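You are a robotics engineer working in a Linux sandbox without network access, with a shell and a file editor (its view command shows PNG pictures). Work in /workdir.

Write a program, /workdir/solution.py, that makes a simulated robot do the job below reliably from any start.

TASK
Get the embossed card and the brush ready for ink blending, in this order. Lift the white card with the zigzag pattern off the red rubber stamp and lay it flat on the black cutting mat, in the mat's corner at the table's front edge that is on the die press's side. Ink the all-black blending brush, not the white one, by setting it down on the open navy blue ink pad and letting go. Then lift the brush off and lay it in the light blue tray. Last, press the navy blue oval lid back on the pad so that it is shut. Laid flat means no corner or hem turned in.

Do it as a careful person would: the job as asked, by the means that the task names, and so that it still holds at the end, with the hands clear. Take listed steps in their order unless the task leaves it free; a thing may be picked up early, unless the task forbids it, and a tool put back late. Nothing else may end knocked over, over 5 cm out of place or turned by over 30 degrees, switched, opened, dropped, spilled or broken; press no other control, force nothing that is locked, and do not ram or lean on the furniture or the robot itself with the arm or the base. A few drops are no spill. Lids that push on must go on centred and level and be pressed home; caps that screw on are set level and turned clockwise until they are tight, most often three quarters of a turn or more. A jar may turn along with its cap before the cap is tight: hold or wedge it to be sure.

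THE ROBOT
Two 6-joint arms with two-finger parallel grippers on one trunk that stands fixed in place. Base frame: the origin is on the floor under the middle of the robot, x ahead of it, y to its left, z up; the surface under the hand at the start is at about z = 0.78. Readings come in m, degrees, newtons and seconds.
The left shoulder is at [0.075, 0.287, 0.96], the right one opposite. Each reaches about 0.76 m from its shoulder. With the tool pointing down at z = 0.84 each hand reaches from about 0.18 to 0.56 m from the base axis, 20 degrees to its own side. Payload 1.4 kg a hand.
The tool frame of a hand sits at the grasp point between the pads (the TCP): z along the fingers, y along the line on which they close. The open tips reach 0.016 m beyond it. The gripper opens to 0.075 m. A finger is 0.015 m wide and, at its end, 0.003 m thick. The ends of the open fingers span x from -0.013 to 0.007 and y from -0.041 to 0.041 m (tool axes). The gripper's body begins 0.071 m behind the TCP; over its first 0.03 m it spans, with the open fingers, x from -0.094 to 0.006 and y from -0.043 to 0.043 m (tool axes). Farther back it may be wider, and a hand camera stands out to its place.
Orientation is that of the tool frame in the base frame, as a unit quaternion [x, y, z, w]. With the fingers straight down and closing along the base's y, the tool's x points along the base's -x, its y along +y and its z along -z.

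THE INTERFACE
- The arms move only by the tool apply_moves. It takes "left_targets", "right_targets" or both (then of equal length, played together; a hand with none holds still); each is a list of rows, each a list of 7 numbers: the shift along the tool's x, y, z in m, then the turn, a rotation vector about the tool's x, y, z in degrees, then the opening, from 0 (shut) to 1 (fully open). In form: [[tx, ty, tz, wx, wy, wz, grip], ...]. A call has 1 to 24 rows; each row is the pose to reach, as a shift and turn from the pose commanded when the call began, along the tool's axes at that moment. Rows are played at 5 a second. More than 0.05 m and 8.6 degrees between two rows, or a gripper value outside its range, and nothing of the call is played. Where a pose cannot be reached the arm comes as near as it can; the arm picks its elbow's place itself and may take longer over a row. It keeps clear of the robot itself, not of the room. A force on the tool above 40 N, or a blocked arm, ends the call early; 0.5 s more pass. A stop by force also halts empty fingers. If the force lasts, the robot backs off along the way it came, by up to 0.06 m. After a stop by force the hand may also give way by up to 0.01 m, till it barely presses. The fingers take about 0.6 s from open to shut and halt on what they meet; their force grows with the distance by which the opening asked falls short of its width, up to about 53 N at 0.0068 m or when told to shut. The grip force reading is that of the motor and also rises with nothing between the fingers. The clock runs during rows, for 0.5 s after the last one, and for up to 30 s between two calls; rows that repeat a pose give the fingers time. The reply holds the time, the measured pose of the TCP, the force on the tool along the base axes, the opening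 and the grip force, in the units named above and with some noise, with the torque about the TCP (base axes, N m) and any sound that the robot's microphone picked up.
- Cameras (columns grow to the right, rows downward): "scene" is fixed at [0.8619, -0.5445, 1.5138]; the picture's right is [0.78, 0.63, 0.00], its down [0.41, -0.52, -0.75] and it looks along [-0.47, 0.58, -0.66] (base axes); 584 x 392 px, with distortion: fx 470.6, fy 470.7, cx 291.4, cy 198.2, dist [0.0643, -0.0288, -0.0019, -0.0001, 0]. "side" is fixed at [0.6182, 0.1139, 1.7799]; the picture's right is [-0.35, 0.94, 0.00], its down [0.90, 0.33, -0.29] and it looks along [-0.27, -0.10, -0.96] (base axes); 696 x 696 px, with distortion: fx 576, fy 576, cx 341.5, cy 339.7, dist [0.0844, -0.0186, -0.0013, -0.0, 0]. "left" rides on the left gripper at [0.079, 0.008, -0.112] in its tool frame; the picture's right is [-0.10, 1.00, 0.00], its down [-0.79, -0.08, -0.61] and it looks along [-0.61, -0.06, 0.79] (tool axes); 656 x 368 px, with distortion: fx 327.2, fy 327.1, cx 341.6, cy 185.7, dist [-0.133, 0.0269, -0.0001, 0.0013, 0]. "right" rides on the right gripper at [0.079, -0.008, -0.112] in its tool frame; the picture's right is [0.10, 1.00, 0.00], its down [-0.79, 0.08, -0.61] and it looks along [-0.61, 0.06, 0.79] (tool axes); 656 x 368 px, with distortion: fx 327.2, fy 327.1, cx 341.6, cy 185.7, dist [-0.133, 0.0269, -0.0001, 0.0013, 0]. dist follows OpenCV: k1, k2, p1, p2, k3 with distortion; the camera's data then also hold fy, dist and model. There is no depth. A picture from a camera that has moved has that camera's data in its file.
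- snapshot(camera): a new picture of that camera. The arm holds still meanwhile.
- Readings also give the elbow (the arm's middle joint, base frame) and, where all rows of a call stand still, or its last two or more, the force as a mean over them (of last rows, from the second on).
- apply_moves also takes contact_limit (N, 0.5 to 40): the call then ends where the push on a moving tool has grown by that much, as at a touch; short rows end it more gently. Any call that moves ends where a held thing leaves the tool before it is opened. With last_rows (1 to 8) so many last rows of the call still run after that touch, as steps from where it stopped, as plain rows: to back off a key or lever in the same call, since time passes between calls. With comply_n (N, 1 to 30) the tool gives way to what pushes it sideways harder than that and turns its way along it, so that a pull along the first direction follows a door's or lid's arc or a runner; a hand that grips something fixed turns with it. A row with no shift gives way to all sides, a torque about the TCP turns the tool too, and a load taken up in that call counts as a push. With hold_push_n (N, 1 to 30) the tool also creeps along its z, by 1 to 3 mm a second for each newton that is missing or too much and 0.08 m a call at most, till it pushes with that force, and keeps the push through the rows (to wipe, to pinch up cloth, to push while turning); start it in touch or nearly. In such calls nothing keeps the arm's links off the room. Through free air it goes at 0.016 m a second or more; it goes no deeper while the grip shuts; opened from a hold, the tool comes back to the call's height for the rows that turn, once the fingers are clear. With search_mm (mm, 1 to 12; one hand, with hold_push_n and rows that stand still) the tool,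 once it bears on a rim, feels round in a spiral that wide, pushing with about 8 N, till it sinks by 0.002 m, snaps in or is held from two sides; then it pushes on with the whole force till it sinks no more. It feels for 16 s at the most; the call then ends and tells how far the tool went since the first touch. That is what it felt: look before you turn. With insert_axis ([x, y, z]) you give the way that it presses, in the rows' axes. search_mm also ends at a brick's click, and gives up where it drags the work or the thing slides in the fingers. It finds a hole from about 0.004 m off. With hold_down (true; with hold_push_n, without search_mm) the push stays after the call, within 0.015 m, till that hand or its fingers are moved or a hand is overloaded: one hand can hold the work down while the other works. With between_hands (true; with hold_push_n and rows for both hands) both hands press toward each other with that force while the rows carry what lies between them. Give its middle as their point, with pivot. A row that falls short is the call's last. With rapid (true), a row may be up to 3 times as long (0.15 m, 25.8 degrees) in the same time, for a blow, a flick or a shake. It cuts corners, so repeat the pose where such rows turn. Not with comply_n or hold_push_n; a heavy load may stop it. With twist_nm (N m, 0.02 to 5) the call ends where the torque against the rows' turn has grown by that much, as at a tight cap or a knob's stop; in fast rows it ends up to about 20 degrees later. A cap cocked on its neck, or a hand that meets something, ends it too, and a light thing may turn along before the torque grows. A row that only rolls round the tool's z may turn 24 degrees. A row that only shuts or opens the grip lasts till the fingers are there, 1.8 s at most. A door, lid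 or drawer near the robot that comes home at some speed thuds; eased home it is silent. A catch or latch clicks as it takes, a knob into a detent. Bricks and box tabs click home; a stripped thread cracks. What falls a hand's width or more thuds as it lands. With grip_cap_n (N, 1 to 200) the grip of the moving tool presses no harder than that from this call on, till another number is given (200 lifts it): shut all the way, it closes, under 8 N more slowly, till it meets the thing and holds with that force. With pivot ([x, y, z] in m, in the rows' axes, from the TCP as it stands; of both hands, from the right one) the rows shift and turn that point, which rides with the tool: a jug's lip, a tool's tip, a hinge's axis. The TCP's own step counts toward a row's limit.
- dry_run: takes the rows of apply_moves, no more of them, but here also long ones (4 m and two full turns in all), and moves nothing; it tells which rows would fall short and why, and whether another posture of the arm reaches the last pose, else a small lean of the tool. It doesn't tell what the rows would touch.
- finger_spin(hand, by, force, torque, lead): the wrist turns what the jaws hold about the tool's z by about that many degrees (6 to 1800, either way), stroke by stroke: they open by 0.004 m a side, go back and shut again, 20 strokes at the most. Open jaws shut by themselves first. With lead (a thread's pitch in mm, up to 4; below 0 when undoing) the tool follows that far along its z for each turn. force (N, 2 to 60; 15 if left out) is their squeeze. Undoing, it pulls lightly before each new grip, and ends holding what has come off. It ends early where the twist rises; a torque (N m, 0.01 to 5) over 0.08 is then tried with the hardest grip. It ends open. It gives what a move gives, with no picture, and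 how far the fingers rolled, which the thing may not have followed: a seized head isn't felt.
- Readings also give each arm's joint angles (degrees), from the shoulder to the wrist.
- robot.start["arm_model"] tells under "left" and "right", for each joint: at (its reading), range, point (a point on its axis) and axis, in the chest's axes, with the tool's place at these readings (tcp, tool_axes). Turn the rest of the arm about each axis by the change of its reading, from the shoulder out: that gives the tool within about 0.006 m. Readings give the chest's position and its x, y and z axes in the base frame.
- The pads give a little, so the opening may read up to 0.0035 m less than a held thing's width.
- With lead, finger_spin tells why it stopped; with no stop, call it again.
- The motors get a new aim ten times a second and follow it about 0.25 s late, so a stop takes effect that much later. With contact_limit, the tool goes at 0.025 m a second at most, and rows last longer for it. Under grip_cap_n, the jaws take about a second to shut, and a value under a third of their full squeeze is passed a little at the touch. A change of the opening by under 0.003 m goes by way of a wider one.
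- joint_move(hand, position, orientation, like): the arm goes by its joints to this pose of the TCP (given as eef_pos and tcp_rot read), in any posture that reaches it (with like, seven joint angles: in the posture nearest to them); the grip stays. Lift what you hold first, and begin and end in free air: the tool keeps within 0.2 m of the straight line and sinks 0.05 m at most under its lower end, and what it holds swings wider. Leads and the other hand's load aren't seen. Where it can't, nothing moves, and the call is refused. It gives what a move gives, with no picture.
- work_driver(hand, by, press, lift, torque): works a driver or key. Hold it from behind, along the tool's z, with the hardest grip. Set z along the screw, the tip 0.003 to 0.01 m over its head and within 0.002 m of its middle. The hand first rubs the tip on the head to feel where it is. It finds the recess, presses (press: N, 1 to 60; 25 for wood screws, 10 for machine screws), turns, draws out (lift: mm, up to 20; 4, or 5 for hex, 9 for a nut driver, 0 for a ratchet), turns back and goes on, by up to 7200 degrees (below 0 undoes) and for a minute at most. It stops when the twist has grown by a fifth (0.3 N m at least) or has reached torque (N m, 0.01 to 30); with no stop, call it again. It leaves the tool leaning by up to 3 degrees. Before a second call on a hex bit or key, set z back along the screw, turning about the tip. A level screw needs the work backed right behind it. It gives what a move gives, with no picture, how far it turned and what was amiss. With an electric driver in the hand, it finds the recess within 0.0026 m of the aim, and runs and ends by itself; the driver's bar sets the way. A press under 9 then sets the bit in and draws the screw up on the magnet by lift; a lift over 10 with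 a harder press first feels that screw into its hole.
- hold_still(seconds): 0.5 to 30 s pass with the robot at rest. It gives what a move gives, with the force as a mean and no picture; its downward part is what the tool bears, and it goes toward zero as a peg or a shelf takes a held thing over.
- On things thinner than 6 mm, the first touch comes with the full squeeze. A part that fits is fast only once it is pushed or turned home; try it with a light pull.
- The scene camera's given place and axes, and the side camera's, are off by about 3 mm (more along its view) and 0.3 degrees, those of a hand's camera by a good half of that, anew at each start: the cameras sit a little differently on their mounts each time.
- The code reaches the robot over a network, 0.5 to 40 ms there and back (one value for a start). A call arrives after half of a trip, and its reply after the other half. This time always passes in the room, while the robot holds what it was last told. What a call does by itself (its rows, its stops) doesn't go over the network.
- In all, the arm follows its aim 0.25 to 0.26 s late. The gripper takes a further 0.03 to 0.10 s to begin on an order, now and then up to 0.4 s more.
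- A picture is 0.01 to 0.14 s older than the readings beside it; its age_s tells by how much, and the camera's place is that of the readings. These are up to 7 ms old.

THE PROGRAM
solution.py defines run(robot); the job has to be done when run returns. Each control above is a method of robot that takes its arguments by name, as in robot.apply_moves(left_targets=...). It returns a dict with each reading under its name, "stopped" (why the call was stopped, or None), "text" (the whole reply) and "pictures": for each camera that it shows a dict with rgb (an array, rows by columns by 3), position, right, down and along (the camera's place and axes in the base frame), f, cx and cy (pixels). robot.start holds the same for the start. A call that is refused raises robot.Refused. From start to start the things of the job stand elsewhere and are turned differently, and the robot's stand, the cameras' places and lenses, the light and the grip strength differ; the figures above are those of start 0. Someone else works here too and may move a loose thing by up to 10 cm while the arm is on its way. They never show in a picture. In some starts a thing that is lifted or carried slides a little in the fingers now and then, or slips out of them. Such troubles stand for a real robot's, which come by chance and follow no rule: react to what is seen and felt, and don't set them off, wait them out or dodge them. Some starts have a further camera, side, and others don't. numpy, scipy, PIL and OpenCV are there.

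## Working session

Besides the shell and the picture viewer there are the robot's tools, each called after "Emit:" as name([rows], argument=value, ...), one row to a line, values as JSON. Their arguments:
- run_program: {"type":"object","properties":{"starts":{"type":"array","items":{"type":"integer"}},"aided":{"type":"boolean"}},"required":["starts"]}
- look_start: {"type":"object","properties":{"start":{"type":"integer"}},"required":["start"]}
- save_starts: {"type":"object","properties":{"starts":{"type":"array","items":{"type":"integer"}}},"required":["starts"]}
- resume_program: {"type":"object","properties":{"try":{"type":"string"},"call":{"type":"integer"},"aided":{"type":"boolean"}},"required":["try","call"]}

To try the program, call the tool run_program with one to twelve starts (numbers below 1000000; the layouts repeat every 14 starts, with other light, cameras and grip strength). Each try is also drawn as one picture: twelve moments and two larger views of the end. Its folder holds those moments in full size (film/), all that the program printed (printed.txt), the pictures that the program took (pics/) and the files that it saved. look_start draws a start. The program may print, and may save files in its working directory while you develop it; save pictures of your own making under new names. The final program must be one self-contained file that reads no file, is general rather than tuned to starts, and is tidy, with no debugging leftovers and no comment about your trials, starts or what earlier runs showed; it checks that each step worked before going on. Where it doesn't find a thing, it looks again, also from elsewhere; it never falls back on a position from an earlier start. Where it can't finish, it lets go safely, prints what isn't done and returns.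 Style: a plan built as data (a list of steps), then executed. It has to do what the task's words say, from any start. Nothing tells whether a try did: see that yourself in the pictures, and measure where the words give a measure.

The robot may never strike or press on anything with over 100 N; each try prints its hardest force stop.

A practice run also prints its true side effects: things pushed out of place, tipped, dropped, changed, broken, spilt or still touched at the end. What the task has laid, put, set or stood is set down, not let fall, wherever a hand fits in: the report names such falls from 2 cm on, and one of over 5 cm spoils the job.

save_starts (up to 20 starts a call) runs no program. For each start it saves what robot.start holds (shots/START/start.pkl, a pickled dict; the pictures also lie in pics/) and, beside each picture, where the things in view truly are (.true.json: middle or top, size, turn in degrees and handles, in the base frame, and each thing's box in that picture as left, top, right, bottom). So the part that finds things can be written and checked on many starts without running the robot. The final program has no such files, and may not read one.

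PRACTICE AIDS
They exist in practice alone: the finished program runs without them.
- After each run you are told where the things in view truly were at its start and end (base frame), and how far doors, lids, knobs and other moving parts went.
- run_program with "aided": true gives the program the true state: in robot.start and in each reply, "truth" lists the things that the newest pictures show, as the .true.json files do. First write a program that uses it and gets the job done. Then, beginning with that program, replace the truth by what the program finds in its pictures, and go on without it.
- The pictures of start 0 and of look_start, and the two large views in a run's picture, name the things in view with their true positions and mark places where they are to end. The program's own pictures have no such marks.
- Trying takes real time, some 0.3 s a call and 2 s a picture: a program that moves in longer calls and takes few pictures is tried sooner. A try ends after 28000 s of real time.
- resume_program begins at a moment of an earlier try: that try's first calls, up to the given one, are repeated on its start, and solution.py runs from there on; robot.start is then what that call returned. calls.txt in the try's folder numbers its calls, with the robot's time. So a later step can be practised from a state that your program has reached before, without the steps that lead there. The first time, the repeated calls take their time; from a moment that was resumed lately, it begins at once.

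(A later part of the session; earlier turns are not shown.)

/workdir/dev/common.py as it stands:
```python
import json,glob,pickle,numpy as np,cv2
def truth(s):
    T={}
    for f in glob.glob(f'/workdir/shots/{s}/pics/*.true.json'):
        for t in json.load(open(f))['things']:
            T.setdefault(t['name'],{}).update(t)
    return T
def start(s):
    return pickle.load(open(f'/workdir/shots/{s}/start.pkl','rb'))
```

```bash
cd /workdir; for s in 0 3 8 10 2 4; do echo == $s; grep -E "mat by|scoop plan|card width|card beyond|fit card" runs/014_start$s/out.txt | cut -c1-170; done; echo; grep -n -A200 "STEP press" runs/014_start0/out.txt | grep -vE "search|look" | cut -c1-170 | head -120
```

```text
== 0
[10]    fit card 0.87 1.0 at [0.74  0.068 0.788] 38 ERR [-2.6 -1.3  0.3] 0.1 z [0.789 0.788 0.789 0.789]
[10]    fit card 0.91 1.0 at [0.741 0.067 0.788] 38 ERR [-1.2 -2.1  0.3] -0.4 z [0.789 0.788 0.789 0.789]
[20] mat by hand 0.91 at [ 0.707 -0.1    0.78 ] -0 ERR [0.7 2.3 0. ] -0.2 tilt 0/0
[22]    fit card 0.81 1.0 at [0.738 0.073 0.788] 38 ERR [-4.   3.1  0.2] 0.5 z [0.789 0.788 0.789 0.789]
[22] scoop plan [-0.043  0.008  0.   ] 0 1 0
[38]    fit card 0.0 1.0 at [0.738 0.073 0.788] 38 ERR [42.5 -4.9  0. ] 0.5 z [0.789 0.789 0.789 0.789]
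[38]    fit card 0.74 0.74 at [0.692 0.08  0.788] 38 ERR [-3.3  2.1 -0. ] 0.2 z [0.789 0.789 0.789 0.789]
[38] scoop plan [-0.  0.  0.] 0 1 0
[41]    fit card 0.63 0.56 at [0.694 0.081 0.788] 38 ERR [-2.2  3.1 -0. ] 0.3 z [0.789 0.789 0.789 0.789]
[51] card width 0.0012 at [0.694 0.081 0.788] 38 ERR [-9.2  8.4 -4.3] -3.0 z [0.8   0.784 0.789 0.8  ]
[69]    fit card 0.97 0.91 at [0.554 0.105 0.782] 93 ERR [-3.2  1.   0. ] -0.0 z [0.783 0.783 0.783 0.783]
[69] card beyond 0.007030121510867016
[127] mat by hand 0.73 at [ 0.705 -0.099  0.78 ] 0 ERR [-1.4  2.8 -0. ] 0.3 tilt 0/0
== 3
[10]    fit card 0.89 1.0 at [0.746 0.073 0.788] 38 ERR [3.9 3.7 0.3] 0.1 z [0.789 0.788 0.789 0.789]
[10]    fit card 0.85 0.95 at [0.744 0.07  0.788] 38 ERR [1.3 0.6 0.3] 0.2 z [0.789 0.788 0.789 0.789]
[20] mat by hand 0.83 at [ 0.708 -0.099  0.78 ] -0 ERR [ 1.8  2.6 -0. ] -0.3 tilt 0/0
[22]    fit card 0.82 1.0 at [0.747 0.076 0.788] 38 ERR [4.4 6.7 0.2] 0.5 z [0.789 0.788 0.789 0.789]
[22] scoop plan [-0.043  0.008  0.   ] 0 1 0
[39]    fit card 0.0 1.0 at [0.747 0.076 0.788] 38 ERR [51.4 -3.3  0. ] 1.0 z [0.789 0.789 0.789 0.789]
[39]    fit card 0.75 0.74 at [0.7   0.084 0.788] 38 ERR [4.6 4.7 0. ] 0.3 z [0.789 0.789 0.789 0.789]
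[39] scoop plan [-0.  0.  0.] 0 1 0
[42]    fit card 0.54 0.59 at [0.7   0.084 0.788] 38 ERR [ 4.7  4.6 -0. ] 0.4 z [0.789 0.789 0.789 0.789]
[57] card width 0.0013 at [0.7   0.084 0.788] 38 ERR [-2.1 10.2 -3.7] -4.5 z [0.798 0.787 0.789 0.797]
[75]    fit card 0.97 0.92 at [0.561 0.11  0.782] 96 ERR [ 4.4  5.6 -0.5] 0.1 z [0.784 0.784 0.783 0.783]
[75] card beyond 0.009171756105622514
[91] mat by hand 0.76 at [ 0.706 -0.098  0.78 ] 0 ERR [-0.4  4.8 -0. ] 0.0 tilt 0/0
== 8
[10]    fit card 0.93 1.0 at [0.79  0.321 0.788] 38 ERR [-2.   1.7  0.3] 0.2 z [0.789 0.788 0.789 0.789]
[10]    fit card 0.85 0.92 at [0.792 0.315 0.788] 38 ERR [ 0.1 -4.8  0.3] 0.1 z [0.789 0.788 0.789 0.789]
[21] mat by hand 0.69 at [0.755 0.146 0.78 ] -0 ERR [-0.9 -1.9  0. ] -0.2 tilt 0/0
[24]    fit card 0.82 0.96 at [0.789 0.319 0.788] 38 ERR [-3.  -0.4  0.2] -0.0 z [0.789 0.788 0.789 0.789]
[24] scoop plan [-0.043  0.009  0.   ] 20 1 0
[42]    fit card 0.02 0.98 at [0.779 0.322 0.788] 29 ERR [28.7 -0.8 -0. ] -8.7 z [0.789 0.789 0.789 0.789]
[42]    fit card 0.76 0.82 at [0.749 0.326 0.788] 38 ERR [-1.   3.2  0. ] -0.1 z [0.789 0.789 0.789 0.789]
[42] scoop plan [-0.004  0.001  0.   ] 20 1 0
[54]    fit card 0.78 0.89 at [0.745 0.327 0.788] 38 ERR [-1.3  3.3  0. ] -0.3 z [0.789 0.789 0.789 0.789]
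[54] scoop plan [-0.  0.  0.] 20 1 0
[57]    fit card 0.74 0.58 at [0.743 0.327 0.788] 38 ERR [-2.5  3.  -0. ] -0.3 z [0.789 0.789 0.789 0.789]
[57]    fit card 0.74 0.58 at [0.743 0.327 0.788] 38 ERR [-2.5  3.  -0. ] -0.3 z [0.789 0.789 0.789 0.789]
[72] card width 0.0012 at [0.743 0.327 0.788] 38 ERR [-12.3   6.8  -3.5] -5.0 z [0.803 0.785 0.789 0.793]
[90]    fit card 0.98 1.0 at [0.604 0.357 0.782] 94 ERR [-3.5  4.5 -0. ] -0.3 z [0.783 0.783 0.783 0.783]
[90] card beyond 0.01005763753408051
== 10
[11]    fit card 0.95 1.0 at [0.545 0.576 0.788] 83 ERR [-1.1  2.5  0.3] 0.1 z [0.789 0.788 0.789 0.789]
[11]    fit card 0.89 1.0 at [0.545 0.576 0.788] 83 ERR [-1.9  1.5  0.3] -0.5 z [0.789 0.788 0.789 0.789]
[21] mat by hand 0.96 at [0.642 0.425 0.78 ] 45 ERR [ 0.2 -2.5 -0. ] -0.2 tilt 0/0
[23]    fit card 0.8 0.89 at [0.546 0.575 0.788] 83 ERR [-0.   1.3  0.2] -0.2 z [0.789 0.788 0.789 0.789]
[23] scoop plan [-0.037 -0.024  0.   ] 0 1 0
[39]    fit card 0.05 0.9 at [0.55  0.574 0.788] 84 ERR [39.6 25.   0. ] 2.0 z [0.789 0.789 0.789 0.789]
[39]    fit card 0.81 0.88 at [0.51  0.552 0.788] 82 ERR [-1.1  3.2  0. ] -0.0 z [0.789 0.789 0.789 0.789]
[39] scoop plan [-0.003 -0.002  0.   ] 10 1 0
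[50]    fit card 0.78 0.87 at [0.506 0.55  0.788] 82 ERR [-1.9  3.6 -0. ] 0.3 z [0.789 0.789 0.789 0.789]
[50] scoop plan [-0. -0.  0.] 10 1 0
[53]    fit card 0.69 0.57 at [0.508 0.549 0.788] 82 ERR [ 0.3  2.5 -0. ] -0.4 z [0.789 0.789 0.789 0.789]
[53]    fit card 0.69 0.57 at [0.508 0.549 0.788] 82 ERR [ 0.3  2.5 -0. ] -0.4 z [0.789 0.789 0.789 0.789]
[68] card width 0.0012 at [0.508 0.549 0.788] 82 ERR [-8.9  0.2 -3.8] -5.6 z [0.801 0.785 0.789 0.796]
[86]    fit card 0.97 0.88 at [0.383 0.469 0.782] 141 ERR [-1.2  3.5  0. ] 0.1 z [0.783 0.783 0.783 0.783]
[86] card beyond 0.010834583420719406
== 2
[10]    fit card 0.87 1.0 at [0.737 0.167 0.788] 38 ERR [-5.3 -2.7  0.3] 0.5 z [0.789 0.788 0.789 0.789]
[10]    fit card 0.91 1.0 at [0.752 0.166 0.788] 38 ERR [10.2 -3.5  0.3] -0.0 z [0.789 0.788 0.789 0.789]
[20] mat by hand 0.91 at [0.708 0.003 0.78 ] 0 ERR [ 2.2  5.3 -0. ] 0.2 tilt 0/0
[22]    fit card 0.8 0.9 at [0.737 0.165 0.788] 38 ERR [-4.8 -4.9  0.3] 0.6 z [0.789 0.788 0.789 0.789]
[22] scoop plan [-0.043  0.009  0.   ] 10 1 0
[39]    fit card 0.01 0.97 at [0.734 0.169 0.788] 38 ERR [ 40.3 -12.1  -0. ] -0.5 z [0.789 0.789 0.789 0.789]
[39]    fit card 0.76 0.74 at [0.689 0.178 0.788] 39 ERR [-4.8 -3.6  0. ] 0.5 z [0.789 0.789 0.789 0.789]
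[39] scoop plan [-0.  0.  0.] 10 1 0
[42]    fit card 0.73 0.57 at [0.689 0.179 0.788] 39 ERR [-4.7 -2.8 -0. ] 0.5 z [0.789 0.789 0.789 0.789]
[42]    fit card 0.73 0.57 at [0.689 0.179 0.788] 39 ERR [-4.7 -2.8 -0. ] 0.5 z [0.789 0.789 0.789 0.789]
[56] card width 0.0013 at [0.689 0.179 0.788] 39 ERR [-12.2   1.7  -3.5] -4.4 z [0.8   0.787 0.789 0.794]
[77]    fit card 0.97 0.88 at [0.551 0.208 0.782] 96 ERR [-5.2 -1.5  0. ] 0.5 z [0.783 0.783 0.783 0.783]
[77] card beyond 0.0067266620445846845
== 4
[21]    fit card 0.89 1.0 at [0.737 0.071 0.788] 38 ERR [-5.3  1.1  0.3] 0.0 z [0.789 0.788 0.789 0.789]
[21]    fit card 0.57 1.0 at [ 0.642 -0.187  0.782] 78 ERR [-100.1 -256.8   -5.8] 40.3 z [0.789 0.788 0.789 0.789]
[31] mat by hand 0.9 at [ 0.703 -0.098  0.78 ] -0 ERR [-2.7  4.2  0. ] -0.1 tilt 0/0
[33]    fit card 0.81 1.0 at [0.739 0.074 0.788] 38 ERR [-3.3  4.9  0.2] 0.5 z [0.789 0.788 0.789 0.789]
[33] scoop plan [-0.043  0.008  0.   ] 0 1 0
[49]    fit card 0.01 1.0 at [0.739 0.075 0.788] 45 ERR [42. -2. -0.] 7.8 z [0.789 0.789 0.789 0.789]
[49]    fit card 0.71 0.75 at [0.693 0.081 0.788] 37 ERR [-3.7  3.9 -0. ] 0.3 z [0.789 0.789 0.789 0.789]
[49] scoop plan [-0.  0.  0.] 0 1 0
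[52]    fit card 0.42 0.58 at [0.694 0.079 0.788] 37 ERR [-2.6  1.9 -0. ] 0.5 z [0.789 0.789 0.789 0.789]
[65] card width 0.0012 at [0.693 0.081 0.788] 37 ERR [-10.7  10.2  -4.3] -3.1 z [0.799 0.784 0.79  0.8  ]
[84]    fit card 0.97 0.91 at [0.551 0.109 0.782] 94 ERR [-4.   2.5  0. ] 0.4 z [0.783 0.783 0.783 0.783]
[84] card beyond 0.005356166763233916
[154] mat by hand 0.79 at [ 0.703 -0.097  0.78 ] -0 ERR [-2.8  5.6 -0. ] -0.1 tilt 0/0

188:[173] STEP press the lid on the ink pad 240.8
190-[176]    fit lid 0.88 1.0 at [ 0.256 -0.101  0.78 ] 90 ERR [-3.9 -1.2  0. ] 0.3 tilt 0/0
192-[176]    fit lid 0.88 1.0 at [ 0.254 -0.1    0.78 ] 89 ERR [-5.8  0.4 -0. ] -1.4 tilt 0/0
193-[176] grasp left 0.19 6.0 [ 0.  0. -1.] 1.0
195-[179]    fit ink pad 0.95 1.0 at [ 0.385 -0.039  0.78 ] 64 ERR [-4.4 -2.9  0. ] 0.1 tilt 0/0
197-[181]    fit lid 0.72 1.0 at [ 0.255 -0.104  0.78 ] 88 ERR [-5.4 -4.   0. ] -2.0 tilt 0/0
198-[184]   settle 0 [ 0.2546 -0.104   0.819 ] [ 1.  -0.  -0.7] [0. 0. 0.] [0.7, 0.2, 1.4]
200-[185]    fit lid 0.75 0.96 at [ 0.255 -0.106  0.78 ] 91 ERR [-4.7 -6.   0. ] 1.0 tilt 0/0
201-[187]   settle 1 [ 0.2553 -0.106   0.812 ] [-0.7  0.7 -0.4] [-0.4  0.6 -0.6] [-1.4, 2.5, 0.2]
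202-[188]   settle 0 [ 0.2553 -0.106   0.805 ] [-0.1  0.6 -0.9] [0. 0. 0.] [0.3, -0.1, 1.9]
203-[189]   settle 0 [ 0.2553 -0.106   0.799 ] [-0.1 -0.  -0.7] [0. 0. 0.] [-0.8, 0.5, 2.9]
204-[190] width 0.067
205-[191]   settle 0 [ 0.2553 -0.106   0.811 ] [-0.1  0.7  0.7] [0. 0. 0.] [5.5, -11.6, -1.1]
206-[192]   settle 0 [ 0.2553 -0.106   0.835 ] [-0.2 -1.1  3.2] [0. 0. 0.] [-0.9, -0.6, -1.7]
208-[195]    fit ink pad 0.9 0.91 at [ 0.388 -0.04   0.78 ] 66 ERR [-0.8 -3.6  0. ] 2.1 tilt 0/0
210-[198] in hand 0.96 at [ 0.388 -0.039  0.823] 64 ERR [-2.  -1.8  1.5] 0.1 tilt 0/0 change [ 2.5  0.1 -2.8  0.1  0.3  1.4]
211-[198]    fit ink pad 0.24 1.0 at [ 0.39  -0.042  0.78 ] 69 ERR [ 0.6 -6.3 -0. ] 5.0 tilt 0/0
213-[198]    fit ink pad 0.33 0.93 at [ 0.396 -0.037  0.78 ] 110 ERR [ 7.2 -0.9 -0. ] 45.7 tilt 0/0
214-[201]   settle 2 [ 0.3872 -0.0418  0.8152] [1.  0.1 0.2] [ 1.9 -0.3  2.9] [-2.5, 3.7, -0.2]
216-[202] in hand 0.95 at [ 0.387 -0.04   0.799] 66 ERR [-2.7 -1.6  1.9] -0.0 tilt 1/1 change [ 0.  -0.  -0.1  0.   0.1 -0. ]
217-[207]   settle 4 [ 0.3872 -0.0418  0.8082] [0.5 0.3 0.2] [ 1.8  2.3 -1.9] [-1.3, -1.0, 1.2]
218-[209]   settle 1 [ 0.3872 -0.0418  0.8042] [ 0.2  0.6 -3.2] [ 0.4  0.8 -6.8] [1.7, -2.3, 3.8]
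220-[210] set at [ 0.388 -0.04   0.788] 66 ERR [-2.8 -1.6 -1. ] 0.1 tilt 0/0 at [ 0.388 -0.04   0.78 ] 66 ERR [-0.8 -3.6  0. ] 1.1 tilt 0/0
221-[212]   settle 0 [ 0.3867 -0.0428  0.816 ] [ 1.  -0.8  3.9] [ 0.6 -0.5  3.9] [0.5, -0.5, -1.4]
222-[213]   settle 0 [ 0.3867 -0.0425  0.839 ] [ 1.  -1.3  3. ] [ 0.7 -0.9  3. ] [0.3, 0.6, -2.2]
224-[216]    fit lid 0.82 1.0 at [ 0.387 -0.04   0.788] 65 ERR [-3.6 -1.7 -1. ] -0.6 tilt 0/3
225-[220]   settle 0 [ 0.3874 -0.0395  0.821 ] [-0.2 -0.9  0.6] [0. 0. 0.] [-6.9, 7.0, 1.4]
226-[221] press 0.01 [0.4, -1.7, 4.5] [-0.0004 -0.0004  0.0026]
227-[222] press 0.014 [1.2, -2.5, 5.6] [-0.0002 -0.0004  0.0023]
228-[223] press 0.018 [-2.1, 1.6, 5.3] [ 0.0022 -0.0006  0.0013]
229-[224] press 0.022 [2.1, -2.7, 8.2] [ 0.0021 -0.0008  0.0011]
230-[225] press 0.026 [3.2, -3.4, 10.5] [ 0.0024 -0.0007  0.0008]
231-[226] press 0.03 [-0.7, 0.3, 10.2] [ 0.0025 -0.0007  0.0005]
232-[227] press 0.034 [-0.4, -0.1, 12.2] [ 0.002  -0.0011  0.0002]
233-[228] press 0.038 [1.4, -1.0, 13.1] [ 0.0024 -0.0007 -0.    ]
234-[229] press 0.042 [0.9, -3.2, 15.2] [ 0.0022 -0.0008 -0.0001]
235-[230] press 0.046 [-1.5, -0.6, 15.0] [ 0.0023 -0.0009 -0.0004]
236-[231] press 0.05 [-0.3, -2.3, 17.4] [ 0.0023 -0.0008 -0.0005]
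237-[232] press 0.054 [-3.6, 2.1, 17.0] [ 0.0024 -0.001  -0.0009]
238-[233] press 0.058 [-3.0, 2.1, 18.4] [ 0.0023 -0.001  -0.001 ]
239-[234] press 0.062 [-3.9, 2.5, 18.9] [ 0.0023 -0.0011 -0.0011]
240-[235] press 0.066 [-7.4, 5.2, 21.0] [ 0.0024 -0.0012 -0.0014]
241-[236] press 0.07 [-3.5, 1.6, 22.8] [ 0.0021 -0.0008 -0.0014]
242-[237] press 0.074 [-3.8, 1.6, 23.0] [ 0.0022 -0.0009 -0.0016]
243-[238] press 0.078 [-4.8, 2.3, 24.7] [ 0.0022 -0.0009 -0.0018]
244-[239] press 0.082 [-3.4, 0.9, 25.4] [ 0.0022 -0.0011 -0.002 ]
245-[240] press 0.086 [-6.6, 4.7, 26.6] [ 0.0022 -0.0012 -0.0021]
246-[241] press 0.09 [-5.4, 1.2, 27.6] [ 0.0022 -0.0012 -0.0023]
247-[242] press 0.094 [-6.6, 3.1, 28.2] [ 0.002  -0.0012 -0.0028]
248-[243] press 0.098 [-8.3, 5.0, 29.1] [ 0.0015 -0.0005 -0.0054]
249-[244] press 0.102 [-7.3, 5.2, 31.5] [ 0.0011 -0.0005 -0.0071]
251-[246] pressed at [ 0.387 -0.04   0.788] 65 ERR [-4.6 -0.7  0. ] 0.4 tilt 0/9 at [ 0.388 -0.04   0.78 ] 66 ERR [ 0.2 -3.6  0. ] 1.1 tilt 0/0
252-[246] FAILED the lid did not snap home
253:[248] STEP press the lid on the ink pad 324.8
254-[248] grasp left 0.22 6.0 [ 0.  0. -1.] 1.0
256-[250]    fit lid 0.84 1.0 at [ 0.388 -0.04   0.788] 62 ERR [-3.9 -1.5  0. ] -2.7 tilt 0/9
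257-[253]   settle 0 [ 0.3881 -0.0405  0.827 ] [0.4 0.3 0.5] [0. 0. 0.] [-2.8, 3.5, 0.6]
259-[254]    fit lid 0.83 1.0 at [ 0.386 -0.042  0.788] 61 ERR [-5.6 -3.5  0. ] -4.4 tilt 0/9
260-[259]   settle 4 [ 0.3864 -0.0425  0.82  ] [-0.4 -0.1 -1.5] [ 0.5 -2.3  2.1] [-4.6, 6.8, 0.4]
261-[260]   settle 0 [ 0.3864 -0.0425  0.813 ] [-0.4 -0.4 -0.3] [0. 0. 0.] [4.1, -4.5, 1.1]
262-[261]   settle 0 [ 0.3864 -0.0425  0.807 ] [-0.3 -0.4 -0.9] [0. 0. 0.] [4.1, -5.0, 1.3]
263-[262] width 0.0676
264-[263]   settle 0 [ 0.3864 -0.0425  0.819 ] [ 1.5 -0.2  2.8] [ 1.  -0.1  2.8] [5.0, -6.2, -2.3]
265-[264]   settle 0 [ 0.3864 -0.0425  0.835 ] [ 0.9 -1.1  4.1] [0. 0. 0.] [-0.1, 0.6, -3.0]
267-[267]    fit ink pad 0.95 0.78 at [ 0.384 -0.041  0.78 ] 66 ERR [-2.7 -5.2  0. ] 1.6 tilt 0/0
269-[270] in hand 0.86 at [ 0.382 -0.043  0.825] 64 ERR [-3.  -1.7  1.7] -4.6 tilt 0/7 change [-1.  -0.1 -3.9  0.2  0.5  0.7]
270-[270]    fit ink pad 0.37 1.0 at [ 0.384 -0.038  0.78 ] 62 ERR [-3.3 -2.2  0. ] -1.7 tilt 0/0
272-[270]    fit ink pad 0.29 0.91 at [ 0.378 -0.045  0.78 ] 151 ERR [-8.5 -8.7  0. ] 87.3 tilt 0/0
273-[271]   settle 0 [ 0.3848 -0.0402  0.8141] [ 1.2  0.  -0.1] [0. 0. 0.] [0.3, -1.3, 1.7]
275-[272] in hand 0.87 at [ 0.383 -0.041  0.799] 66 ERR [-2.8 -2.2  1.2] -4.4 tilt 0/8 change [ 0.1 -0.  -0.1  0.2  0.1 -0.1]
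276-[280]   settle 7 [ 0.3848 -0.0402  0.807 ] [-0.7  0.4  1.2] [-1.8  3.2 -0.1] [3.8, -5.5, 3.1]
277-[282]   settle 1 [ 0.3848 -0.0402  0.803 ] [-0.7  0.8 -2.8] [-0.9  0.9 -5.5] [0.3, -0.5, 1.6]
279-[283] set at [ 0.384 -0.041  0.788] 66 ERR [-3.7 -1.2 -1. ] -4.4 tilt 0/8 at [ 0.384 -0.041  0.78 ] 66 ERR [-2.7 -5.2  0. ] -0.4 tilt 0/0
280-[285]   settle 0 [ 0.3848 -0.0404  0.8155] [1.4 0.1 2. ] [0.9 0.1 2. ] [4.8, -6.4, -1.3]
281-[286]   settle 0 [ 0.3846 -0.0401  0.8385] [ 0.5 -1.1  3.4] [ 0.4 -0.7  3.4] [0.0, 0.2, -2.5]
283-[289]    fit lid 0.81 1.0 at [ 0.385 -0.041  0.788] 67 ERR [-3.4 -1.2 -1. ] -2.4 tilt 0/7
284-[295]   settle 2 [ 0.3844 -0.0408  0.821 ] [ 0.  -0.4 -0.3] [ 0.2 -1.8  2.3] [-4.2, 6.5, -0.5]
285-[296] press 0.01 [0.6, -0.5, 2.9] [0.0001 0.0003 0.0025]
286-[297] press 0.014 [0.7, -1.1, 4.6] [0.0003 0.0002 0.0021]
287-[298] press 0.018 [0.6, -0.3, 6.4] [0.0003 0.0001 0.0016]
288-[299] press 0.022 [2.7, -3.4, 8.6] [0.0013 0.0006 0.0012]
289-[300] press 0.026 [2.1, -3.9, 10.1] [0.0011 0.0004 0.001 ]
290-[301] press 0.03 [4.5, -4.4, 10.6] [0.0014 0.0005 0.0007]
291-[302] press 0.034 [3.2, -4.9, 11.7] [0.0019 0.0008 0.0002]
292-[303] press 0.038 [3.2, -4.2, 12.3] [ 0.0019  0.0007 -0.0002]
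293-[304] press 0.042 [2.6, -4.3, 14.5] [ 0.002   0.0009 -0.0007]
294-[305] press 0.046 [1.9, -4.6, 16.1] [ 0.0022  0.0012 -0.0007]
295-[306] press 0.05 [1.8, -4.7, 16.2] [ 0.002   0.0011 -0.0009]
296-[307] press 0.054 [0.0, -3.8, 17.6] [ 0.0021  0.0011 -0.001 ]
297-[308] press 0.058 [0.9, -3.3, 19.0] [ 0.0021  0.0011 -0.0012]
298-[309] press 0.062 [-0.2, -3.4, 20.0] [ 0.0021  0.0008 -0.0013]
299-[310] press 0.066 [-0.1, -3.3, 20.0] [ 0.0021  0.0008 -0.0014]
300-[311] press 0.07 [-1.0, -2.1, 22.0] [ 0.0021  0.0007 -0.0016]
301-[312] press 0.074 [-2.9, -1.3, 23.9] [ 0.0021  0.0007 -0.0018]
302-[313] press 0.078 [-2.3, -0.9, 24.8] [ 0.002   0.0008 -0.0019]
303-[314] press 0.082 [-5.0, 0.9, 25.7] [ 0.002   0.0007 -0.0021]
304-[315] press 0.086 [-5.2, 1.6, 25.7] [ 0.0019  0.0007 -0.0022]
305-[316] press 0.09 [-6.6, 2.8, 26.9] [ 0.0021  0.0008 -0.0026]
306-[317] press 0.094 [-6.3, 4.4, 28.1] [ 0.002   0.0007 -0.0027]
307-[318] press 0.098 [-7.2, 4.3, 29.6] [ 0.0018  0.0006 -0.0039]
308-[319] press 0.102 [-6.5, 1.6, 30.3] [ 0.0013  0.0012 -0.0059]
309-[320] press 0.106 [-8.1, 3.6, 31.3] [ 0.0012  0.0014 -0.0077]
311-[322] pressed at [ 0.385 -0.041  0.788] 67 ERR [-2.4 -0.2  0. ] 1.6 tilt 0/6 at [ 0.384 -0.041  0.78 ] 66 ERR [-0.7 -5.2  0. ] -1.4 tilt 0/0
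312-[322] FAILED the lid did not snap home
313:[324] STEP press the lid on the ink pad 402.7
314-[324] grasp left 0.21 6.0 [ 0.  0. -1.] 1.0
316-[326]    fit lid 0.88 1.0 at [ 0.384 -0.041  0.788] 63 ERR [-3.1 -0.4 -0. ] -1.7 tilt 0/6
317-[330]   settle 1 [ 0.3839 -0.0414  0.827 ] [ 0.1 -1.1 -0.2] [-0.2 -1.  -0.1] [-3.0, 2.5, 0.4]
319-[331]    fit lid 0.82 1.0 at [ 0.383 -0.043  0.788] 63 ERR [-4.1 -1.9 -0. ] -2.2 tilt 0/6
320-[333]   settle 1 [ 0.3829 -0.0429  0.82  ] [-0.4 -0.5  0.5] [-0.4 -0.1 -1.9] [-0.4, 0.7, 1.8]
321-[334]   settle 0 [ 0.3829 -0.0429  0.813 ] [-0.5 -0.5 -0. ] [0. 0. 0.] [-0.6, 0.2, 1.6]
322-[336]   settle 1 [ 0.3829 -0.0429  0.807 ] [-0.3 -0.4  1. ] [ 0.4 -1.3  1.5] [-4.3, 5.8, 0.5]
323-[337] width 0.0676
324-[338]   settle 0 [ 0.3829 -0.0429  0.819 ] [ 0.  -2.2  5.5] [ 0.  -1.4  5.5] [0.9, 0.2, -3.2]
325-[340]   settle 1 [ 0.3829 -0.0429  0.835 ] [-0.  -0.2 -0.8] [ 0.2 -1.2  4.2] [0.1, 1.3, -2.3]
327-[343]    fit ink pad 0.0 0.81 at [ 0.384 -0.041  0.78 ] 66 ERR [ 69.3 -41.2 -24. ] -4.4 tilt 0/1
329-[343]    fit ink pad 0.34 0.88 at [ 0.316 -0.008  0.78 ] 124 ERR [  1.1  -7.8 -24. ] 54.0 tilt 0/1
330-[343] FAILED the ink pad is not to be seen past the hand
331-[346]   settle 0 [ 0.3829 -0.0429  0.807 ] [-0.3  0.1  0.4] [0. 0. 0.] [-1.8, 2.5, 1.7]
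332-[348]   settle 0 [ 0.3827 -0.0425  0.8169] [ 0.1 -0.6  1.2] [ 0.1 -0.4  1.2] [-1.2, 0.4, -1.8]
```

```bash
cd /workdir; grep -h -B1 -A1 snap runs/014_start{3,8,10}/out.txt | grep press; grep -hE "set at|pressed" runs/014_start{3,8,10}/out.txt; for s in 8 2 4; do echo == $s;  grep -A300 "STEP set the" runs/014_start$s/out.txt | grep -E "fit|FAILED|grasp|hand" | awk '!(($1==p) && ($3==q)){print} {p=$1;q=$3}' | cut -c1-150 | head -36; done
```

```text
[215] press 0.03 [-1.1, 0.0, 11.0] [ 0.0014 -0.     -0.0022]
[216] press 0.034 [-0.8, -0.6, 12.5] [ 0.0011  0.0002 -0.0031]
[414] press 0.034 [-2.5, 0.8, 13.4] [ 0.0004  0.001  -0.002 ]
[415] press 0.038 [-2.9, -0.6, 13.8] [ 0.0003  0.0012 -0.0028]
[230] press 0.026 [-0.9, 0.0, 10.1] [ 0.0031 -0.0004 -0.0023]
[231] press 0.03 [-0.3, -0.6, 12.4] [ 0.0031 -0.0004 -0.0033]
[119] set at [ 0.388 -0.086  0.789] 81 ERR [ 8.5 12.1 -2. ] -0.7 tilt 8/9 at [ 0.392 -0.058  0.78 ] 81 ERR [ 7.1  9.2 -0. ] -0.7 tilt 0/0
[157] set at [ 0.296 -0.301  0.783] 106 ERR [ 7.4  7.8 -1. ] -0.1 tilt 0/2 at [ 0.296 -0.301  0.78 ] 79 ERR [ 6.4  7.8 -0. ] -0.1 tilt 0/0
[199] set at [ 0.391 -0.058  0.788] 82 ERR [ 7.4  7.8 -0. ] -0.2 tilt 0/1 at [ 0.391 -0.058  0.78 ] 82 ERR [ 6.4  7.8 -0. ] -0.2 tilt 0/0
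[222] pressed at [ 0.392 -0.058  0.788] 82 ERR [7.1 8.6 2. ] -0.4 tilt 0/0 at [ 0.391 -0.058  0.78 ] 82 ERR [ 6.4  8.8 -0. ] -0.2 tilt 0/0
[286] set at [0.454 0.196 0.789] 92 ERR [-3.5  1.1 -1. ] -0.5 tilt 9/9 at [0.453 0.224 0.78 ] 92 ERR [-3.9  1.5 -0. ] -0.5 tilt 0/0
[338] set at [ 0.34  -0.105  0.783] 32 ERR [-9.5  2.1 -1. ] -1.2 tilt 0/4 at [ 0.34  -0.105  0.78 ] 59 ERR [-8.5  1.1  0. ] -1.2 tilt 0/0
[394] set at [0.453 0.226 0.788] 92 ERR [-3.3  2.9 -1. ] 0.1 tilt 0/1 at [0.453 0.226 0.78 ] 92 ERR [-4.3  2.9 -0. ] -0.9 tilt 0/0
[419] pressed at [0.451 0.227 0.788] 92 ERR [-5.7  2.7  2. ] -0.5 tilt 0/0 at [0.453 0.226 0.78 ] 92 ERR [-4.3  1.9 -0. ] -0.9 tilt 0/0
[123] set at [0.396 0.228 0.789] 130 ERR [-3.2  0.  -2. ] -0.1 tilt 9/9 at [0.377 0.25  0.78 ] 130 ERR [-4.7 -1.6 -0. ] -0.1 tilt 0/0
[171] set at [ 0.501 -0.08   0.783] 43 ERR [-9.5  1.3 -1. ] -0.5 tilt 0/1 at [ 0.501 -0.08   0.78 ] 70 ERR [-6.5 -3.7 -0. ] -0.5 tilt 0/0
[213] set at [0.379 0.251 0.788] 129 ERR [-3.4  0.2 -2. ] -0.9 tilt 0/1 at [0.379 0.251 0.78 ] 129 ERR [-3.4 -0.8 -0. ] -0.9 tilt 0/0
[236] pressed at [0.38  0.253 0.788] 133 ERR [-2.  -0.5  2. ] 2.5 tilt 0/0 at [0.379 0.251 0.78 ] 129 ERR [-3.4 -1.8 -0. ] -0.9 tilt 0/0
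== 8
[94]    fit black brush 0.49 1.0 at [ 0.166 -0.082  0.78 ] -90 ERR [-255.2 -510.7    0. ] 87.9 tilt 0/0
[96]    fit ink pad 0.89 1.0 at [0.455 0.224 0.78 ] 93 ERR [-2.5  1.3 -0. ] -0.0 tilt 0/0
[96] grasp left 0.0 6.0 [ 0.  0. -1.] 1.0
[99]    fit ink pad 0.95 1.0 at [0.452 0.225 0.78 ] 92 ERR [-4.5  2.4 -0. ] -0.9 tilt 0/0
[101]    fit black brush 0.96 1.0 at [0.42  0.434 0.78 ] -178 ERR [-0.7  4.5  0. ] -0.2 tilt 0/0
[105]    fit black brush 0.93 0.92 at [0.42  0.434 0.78 ] -178 ERR [-0.8  4.7  0. ] -0.5 tilt 0/0
[114]    fit ink pad 0.96 0.87 at [0.453 0.225 0.78 ] 92 ERR [-3.9  2.  -0. ] -0.5 tilt 0/0
[117] in hand 0.5 at [0.453 0.196 0.818] 93 ERR [-3.2  4.6  0.9] -0.4 tilt 1/1 change [ 0.5  0.3 -1.5  0.   1.1 -0.2]
[117]    fit ink pad 0.65 0.75 at [0.453 0.227 0.78 ] 92 ERR [-4.   4.3 -0. ] -0.6 tilt 0/0
[120]    fit ink pad 0.32 0.6 at [0.314 0.144 0.78 ] 41 ERR [-143.   -78.8   -0. ] -52.4 tilt 0/0
[123]    fit ink pad 0.96 0.88 at [0.453 0.224 0.78 ] 92 ERR [-3.7  1.5 -0. ] -0.6 tilt 0/0
[126] in hand 0.35 at [0.453 0.199 0.821] 89 ERR [-4.8  7.4  3.1] -2.6 tilt 4/1 change [ 4.7 -0.7 -3.7  0.1  4.7  2.9]
[126]    fit ink pad 0.69 0.75 at [0.453 0.227 0.78 ] 93 ERR [-3.9  3.8  0. ] -0.5 tilt 0/0
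[129]    fit ink pad 0.46 0.73 at [0.317 0.165 0.78 ] 107 ERR [-140.3  -57.6    0. ] 14.4 tilt 0/0
[129] FAILED the ink pad does not stay put
[138] grasp left 0.0 6.0 [ 0.  0. -1.] 1.0
[140]    fit ink pad 0.95 1.0 at [0.453 0.226 0.78 ] 92 ERR [-4.4  2.5 -0. ] -0.8 tilt 0/0
[142]    fit black brush 0.0 1.0 at [0.374 0.195 0.78 ] 92 ERR [ -47.5 -233.4    0. ] -89.5 tilt 0/0
[144]    fit black brush 0.0 1.0 at [0.374 0.195 0.78 ] 92 ERR [ -47.5 -233.4    0. ] -89.5 tilt 0/0
[146]    fit black brush 0.0 0.84 at [0.374 0.195 0.78 ] 92 ERR [ -47.5 -233.4    0. ] -89.5 tilt 0/0
[150]    fit black brush 0.24 0.93 at [0.519 0.196 0.78 ] -93 ERR [  97. -232.    0.] 85.3 tilt 0/0
[150] FAILED the black brush is not under the hand
[152] grasp left 0.07 6.0 [ 0.  0. -1.] 1.0
[154]    fit black brush 0.34 1.0 at [0.52  0.199 0.78 ] -93 ERR [  97.9 -229.2    0. ] 84.7 tilt 0/0
[157]    fit black brush 0.18 0.95 at [0.526 0.196 0.78 ] -87 ERR [ 104.4 -231.7    0. ] 90.8 tilt 0/0
[159]    fit black brush 0.34 0.96 at [0.514 0.201 0.78 ] -97 ERR [  92.3 -226.7    0. ] 81.2 tilt 0/0
[159] FAILED the black brush is not where it was seen before
[170]    fit black brush 0.95 0.88 at [0.421 0.432 0.78 ] -179 ERR [-1.   3.9  0. ] -1.1 tilt 0/0
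[170] grasp left 0.0 6.0 [ 0.  0. -1.] 1.0
[172]    fit ink pad 0.95 1.0 at [0.453 0.228 0.78 ] 93 ERR [-4.2  4.8 -0. ] -0.4 tilt 0/0
[174]    fit black brush 0.96 1.0 at [0.421 0.432 0.78 ] -179 ERR [-0.8  4.2  0. ] -0.7 tilt 0/0
[178]    fit black brush 0.94 0.94 at [0.422 0.431 0.78 ] -179 ERR [-0.2  2.8  0. ] -1.0 tilt 0/0
[187]    fit ink pad 0.96 0.88 at [0.453 0.225 0.78 ] 92 ERR [-4.1  1.9 -0. ] -0.6 tilt 0/0
[190] in hand 0.38 at [0.45  0.2   0.821] 88 ERR [-7.2  6.9  1.7] -4.9 tilt 3/2 change [ 3.8 -3.  -2.7  0.   3.7  4.7]
[190]    fit ink pad 0.66 0.76 at [0.453 0.227 0.78 ] 92 ERR [-4.2  3.7 -0. ] -0.6 tilt 0/0
[193]    fit ink pad 0.46 0.71 at [0.316 0.165 0.78 ] 107 ERR [-140.6  -57.7   -0. ] 14.4 tilt 0/0
== 2
[81]    fit black brush 0.94 1.0 at [0.286 0.159 0.78 ] -35 ERR [-7.6 -4.6  0. ] 0.4 tilt 0/0
[83]    fit ink pad 0.9 1.0 at [0.381 0.01  0.78 ] 20 ERR [-5.2 -5.1 -0. ] 0.9 tilt 0/0
[83] grasp left 0.3 6.0 [ 0.  0. -1.] -1.0
[86]    fit ink pad 0.94 1.0 at [0.381 0.006 0.78 ] 19 ERR [-5.2 -8.7  0. ] -0.3 tilt 0/0
[88]    fit black brush 0.78 1.0 at [0.287 0.159 0.78 ] -35 ERR [-6.6 -4.7  0. ] 0.1 tilt 0/0
[94]    fit black brush 0.72 0.78 at [0.288 0.158 0.78 ] -35 ERR [-6.2 -5.5  0. ] -0.4 tilt 0/0
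[105]    fit ink pad 0.96 1.0 at [0.38  0.007 0.78 ] 19 ERR [-6.1 -8.4  0. ] 0.4 tilt 0/0
[108] in hand 0.47 at [ 0.347 -0.002  0.819] 21 ERR [-17.1  -9.4   1.9] 1.5 tilt 1/1 change [ 8.1  2.  -1.2  0.1  1.1 -1.6]
[108]    fit ink pad 0.78 0.7 at [0.379 0.007 0.78 ] 20 ERR [-7.1 -8.4  0. ] 0.6 tilt 0/0
[110] in hand 0.38 at [ 0.347 -0.004  0.801] 20 ERR [-11.9  -8.9   3.2] 0.5 tilt 6/9 change [ 4.5  1.2 -3.   0.1  2.7 -0.6]
[119]    fit black brush 0.47 1.0 at [ 0.354 -0.002  0.789] 19 ERR [-6.3 -8.9 -0.9] 0.0 tilt 9/8
[122]    fit black brush 0.54 1.0 at [0.355 0.001 0.79 ] 19 ERR [-5.5 -6.  -0.6] 0.3 tilt 8/8
[124]    fit black brush 0.52 1.0 at [ 0.354 -0.     0.789] 19 ERR [-6.5 -6.9 -0.8] 0.1 tilt 9/8
[124] FAILED the black brush is not where it was seen before
[130] FAILED the left arm cannot reach [0.35 0.3  0.99]
[136] FAILED the left arm cannot reach [0.35 0.3  0.99]
[142] FAILED the left arm cannot reach [0.35 0.3  0.99]
[148] FAILED the left arm cannot reach [0.35 0.3  0.99]
[154] FAILED the left arm cannot reach [0.35 0.3  0.99]
[160] FAILED the left arm cannot reach [0.35 0.3  0.99]
[166] FAILED the left arm cannot reach [0.35 0.3  0.99]
== 4
[88]    fit black brush 0.94 1.0 at [0.369 0.12  0.78 ] -15 ERR [-7.6  2.3  0. ] 0.2 tilt 0/0
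[90]    fit ink pad 0.91 1.0 at [ 0.373 -0.067  0.78 ] 163 ERR [-5.7  1.9 -0. ] -0.7 tilt 0/0
[90] grasp left 1.39 6.0 [-0.   -0.17 -0.98] -1.0
[93]    fit ink pad 0.94 1.0 at [ 0.375 -0.072  0.78 ] 164 ERR [-4.2 -3.3  0. ] -0.4 tilt 0/0
[95]    fit black brush 0.7 1.0 at [0.371 0.119 0.78 ] -15 ERR [-5.7  0.8  0. ] -0.0 tilt 0/0
[99]    fit black brush 0.0 0.7 at [0.371 0.119 0.78 ] -15 ERR [ 22.3 -63.2   0. ] -17.0 tilt 0/0
[99] FAILED the black brush is not under the hand
[101] grasp left 1.44 6.0 [-0.   -0.17 -0.98] -1.0
[103]    fit ink pad 0.94 1.0 at [ 0.376 -0.071  0.78 ] 164 ERR [-2.7 -2.5  0. ] -0.1 tilt 0/0
[105]    fit black brush 0.77 1.0 at [0.342 0.183 0.78 ] 2 ERR [-6.9  0.7  0. ] -0.3 tilt 0/0
[109]    fit black brush 0.71 0.7 at [0.342 0.183 0.78 ] 1 ERR [-6.7  1.1 -0. ] -0.6 tilt 0/0
[126]    fit ink pad 0.95 1.0 at [ 0.374 -0.071  0.78 ] 164 ERR [-5.1 -2.1  0. ] -0.3 tilt 0/0
[129] in hand 0.46 at [ 0.341 -0.06   0.823] -15 ERR [-12.6   2.9   6.7] 0.8 tilt 2/1 change [ 7.7  1.6 -3.  -0.   2.  -1.4]
[129]    fit ink pad 0.76 0.68 at [ 0.375 -0.071  0.78 ] 166 ERR [-4.5 -2.5  0. ] 1.8 tilt 0/0
[131] in hand 0.52 at [ 0.339 -0.058  0.799] -14 ERR [-13.1   2.9   4.7] 1.7 tilt 6/9 change [ 8.   2.2 -2.2  0.   1.6 -2.4]
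[140]    fit black brush 0.56 1.0 at [ 0.346 -0.064  0.789] -16 ERR [-5.8 -2.4 -1.3] 0.4 tilt 9/9
[140]    fit ink pad 0.66 1.0 at [ 0.375 -0.072  0.78 ] 164 ERR [-3.9 -3.2  0. ] 0.3 tilt 0/0
[144]    fit tray 0.64 1.0 at [ 0.294 -0.371  0.78 ] 159 ERR [-7.5  4.3 -0. ] -0.5 tilt 0/0
[144] grasp right 0.3 6.0 [ 0.  0. -1.] -1.0
[154] mat by hand 0.79 at [ 0.703 -0.097  0.78 ] -0 ERR [-2.8  5.6 -0. ] -0.1 tilt 0/0
[156]    fit tray 0.62 0.67 at [ 0.297 -0.374  0.78 ] 158 ERR [-4.7  1.4 -0. ] -0.6 tilt 0/0
[158]    fit black brush 0.2 1.0 at [ 0.349 -0.062  0.79 ] -9 ERR [-2.7 -0.3 -0.5] 7.3 tilt 9/9
[161]    fit black brush 0.67 1.0 at [ 0.351 -0.054  0.79 ] -17 ERR [-0.7  7.3 -0.5] -0.5 tilt 8/9
[168]    fit black brush 0.47 0.74 at [ 0.351 -0.055  0.789] -17 ERR [-0.7  6.9 -1. ] -0.9 tilt 9/9
[168] FAILED the black brush is not under the hand
[170] grasp right 0.3 6.0 [ 0.  0. -1.] -1.0
[172]    fit tray 0.55 0.69 at [ 0.299 -0.372  0.78 ] 158 ERR [-3.   3.3 -0. ] -0.7 tilt 0/0
[174]    fit black brush 0.6 1.0 at [ 0.347 -0.052  0.788] -16 ERR [-4.6  9.1 -1.7] -0.1 tilt 9/9
[178]    fit black brush 0.49 0.74 at [ 0.35  -0.054  0.79 ] -17 ERR [-1.9  7.8 -0.2] -0.9 tilt 9/9
[178] FAILED the black brush is not under the hand
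[180] grasp right 0.3 6.0 [ 0.  0. -1.] -1.0
[182]    fit tray 0.55 0.69 at [ 0.299 -0.372  0.78 ] 158 ERR [-3.2  3.  -0. ] -0.8 tilt 0/0
[184]    fit black brush 0.61 1.0 at [ 0.347 -0.052  0.789] -16 ERR [-5.1  9.1 -0.7] -0.1 tilt 9/9
[188]    fit black brush 0.43 0.72 at [ 0.348 -0.053  0.79 ] -16 ERR [-4.2  8.3 -0.5] -0.4 tilt 9/9
[188] FAILED the black brush is not under the hand
[190] grasp right 0.3 6.0 [ 0.  0. -1.] -1.0
```

```bash
cd /workdir/dev; cat off.py t12.py; cat t10.py | head -30; grep -B12 -A3 "cannot reach \[ 0.393" ../runs/014_start0/out.txt | cut -c1-170
```

```text
import glob,pickle,json,sys,time
for f in sorted(glob.glob('/workdir/src/[a-y]_*.py')): exec(compile(open(f).read(),f,'exec'))
from common import truth,start
np.set_printoptions(suppress=True,linewidth=200,precision=3)
def TRACE(*a): pass
class Fake:
    def __init__(s,n): s.start=start(n)
def loadv(f):
    d=pickle.load(open(f,'rb')); v=View.__new__(View); v.__dict__.update(d); v.rgb=cv2.imdecode(d['rgb'],1)
    v.free=np.unpackbits(d['free'])[:v.rgb[...,0].size].reshape(v.rgb.shape[:2])>0; return v
from t10 import *
def calib(th,make,p0,items,free_z=False):
    V=[]
    for g in items:
        r,l=g.split(':')
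        for f in l.split():
            v=loadv(glob.glob(f'../runs/{r}*/v{f}*')[0]); G=true_pose(v.truth,th); G[2,3]=0.78
            V.append((v,fit([v],th,shift(*{'011':(-0.0005,0.0075),'012':(0.001,0.001)}[r])@G)[0],G))
    p=np.array(p0,float)
    for it in range(2):
        th.solids=make(p); M=[edges(v,th,T,4) for v,T,_ in V]
        def res(x):
            out=[]
            for i,((v,T,G),m) in enumerate(zip(V,M)):
                c=x[len(p)+3*i:][:3]; hull=cv2.convexHull(v.project(apply(T@flat(c[0],c[1],0,c[2]*20),make(x[:len(p)])[0])).astype(np.float32))
                out+= [cv2.pointPolygonTest(hull,tuple(u.tolist()),True) for u in m[2]]
            return np.array(out)
        x0=np.r_[p,np.zeros(3*len(V))]
        r=least_squares(lambda y:res(y-1),x0+1,loss='soft_l1',f_scale=0.4,diff_step=1e-4,x_scale=0.001,max_nfev=15); x=r.x-1; p=x[:len(p)]
    th.solids=make(p); print(th.name,p.round(5).tolist(),np.sqrt(np.median(r.fun**2)))
    print([(*(difference(T2,G)[:2]*1000).round(1).tolist(),round(float(wrap(yaw_of(T2)-yaw_of(G),np.pi)/DEG),1),round(float(m),2)) for v,T,G in V for T2,m,_ in [fit([v],th,T)]])
calib(PAD,lambda p:[np.vstack([oval(p[0],p[1],z) for z in (p[2],0.014)])],[0.085,0.054,0.0115],['011:030 046 061 067 079 099 101 106 111 113 115','012:016 018 022 024'])
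calib(LID_RING,lambda p:[oval(p[0],p[1],0.012)],[0.091,0.0595],['011:061 067 099 101 106 111 113'])
calib(LID,lambda p:[np.vstack([oval(p[0],p[1],z) for z in (0,p[2])])],[0.097,0.067,0.012],['011:061 067 099 101 106 111 113','012:022'])
calib(TRAY,lambda p:[np.vstack([slab(0.18-p[0],0.135-p[0],0,p[2]),slab(0.18-p[1],0.135-p[1],0,p[2])+[0,0,0.022]])],[0.005,0,0.012],['011:081 086 094 097','012:030 034'])
from t9 import *
def show(im,v,th,T,col):
    p,n=outline(v,th,T)
    for u in v.project(apply(T,p)): cv2.circle(im,(int(round(u[0])),int(round(u[1]))),0,col,-1)
if __name__=='__main__':
  ims=[];S=[0,4,5,6,8,12,15,16,17]
  for s in S:
    v=shot(s)['scene']; im=v.rgb.copy(); im[~v.free]=im[~v.free]*0.6+(60,0,60)
    for th in {0:[BRUSH],4:[CARD],5:[LID],6:[CARD],8:[BRUSH],12:[BRUSH],15:[BRUSH],16:[BRUSH],17:[MAT,CARD]}[s]:
        T,sc=search([v],th,th.foot); show(im,v,th,T,(255,0,0))
    ims.append(im)
  sheet(ims,3,600,S,H=400)
[123] look right [ 0.4267 -0.3269  0.8927] grid [ 0.8  0.7 -0.7] [ 0.03 -0.08  0.04] off [-0.1 -0.5 -0.   0.6 -0.6 -1.9] mnt [-0.2 -0.5 -0. ]
[125] look right [ 0.4952 -0.3652  0.8979] grid [-0.   0.1  0. ] [ 0.03  0.04 -0.02] off [-0.1 -0.5 -0.1  0.7 -0.6 -1.9] mnt [-0.2 -0.3 -0. ]
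[127] look right [ 0.4447 -0.3764  0.8932] grid [-0.1  0.1 -0.3] [-0.01  0.05  0.09] off [-0.1 -0.5 -0.   0.7 -0.6 -2. ] mnt [-0.7 -0.5 -0. ]
[127] mat by hand 0.73 at [ 0.705 -0.099  0.78 ] 0 ERR [-1.4  2.8 -0. ] 0.3 tilt 0/0
[130] look right [ 0.2439 -0.2869  0.8943]
[130]    fit tray 0.51 0.69 at [ 0.255 -0.32   0.78 ] 82 ERR [-2.4 -0.6 -0. ] 0.3 tilt 0/0
[130]    search tray 0.68
[130]    fit tray 0.51 0.69 at [ 0.255 -0.32   0.78 ] 82 ERR [-2.4 -0.6 -0. ] 0.3 tilt 0/0
[133] look right [ 0.4188 -0.0381  0.8968]
[133]    fit black brush 0.64 0.87 at [ 0.396 -0.004  0.788] -115 ERR [-4.6  6.4 -1.9] 0.8 tilt 8/8
[133]    search black brush 0.49
[133]    fit black brush 0.55 0.82 at [0.399 0.    0.79 ] -116 ERR [-0.9 10.7  0.3] 0.2 tilt 8/8
[134] FAILED the right arm cannot reach [ 0.393 -0.011  0.851]
[134] STEP lay the brush in the tray 186.6
[134] grasp right 1.0 6.0 [-0.17  0.   -0.98] 1.0
[136] look right [ 0.2341 -0.2615  0.8962]
```

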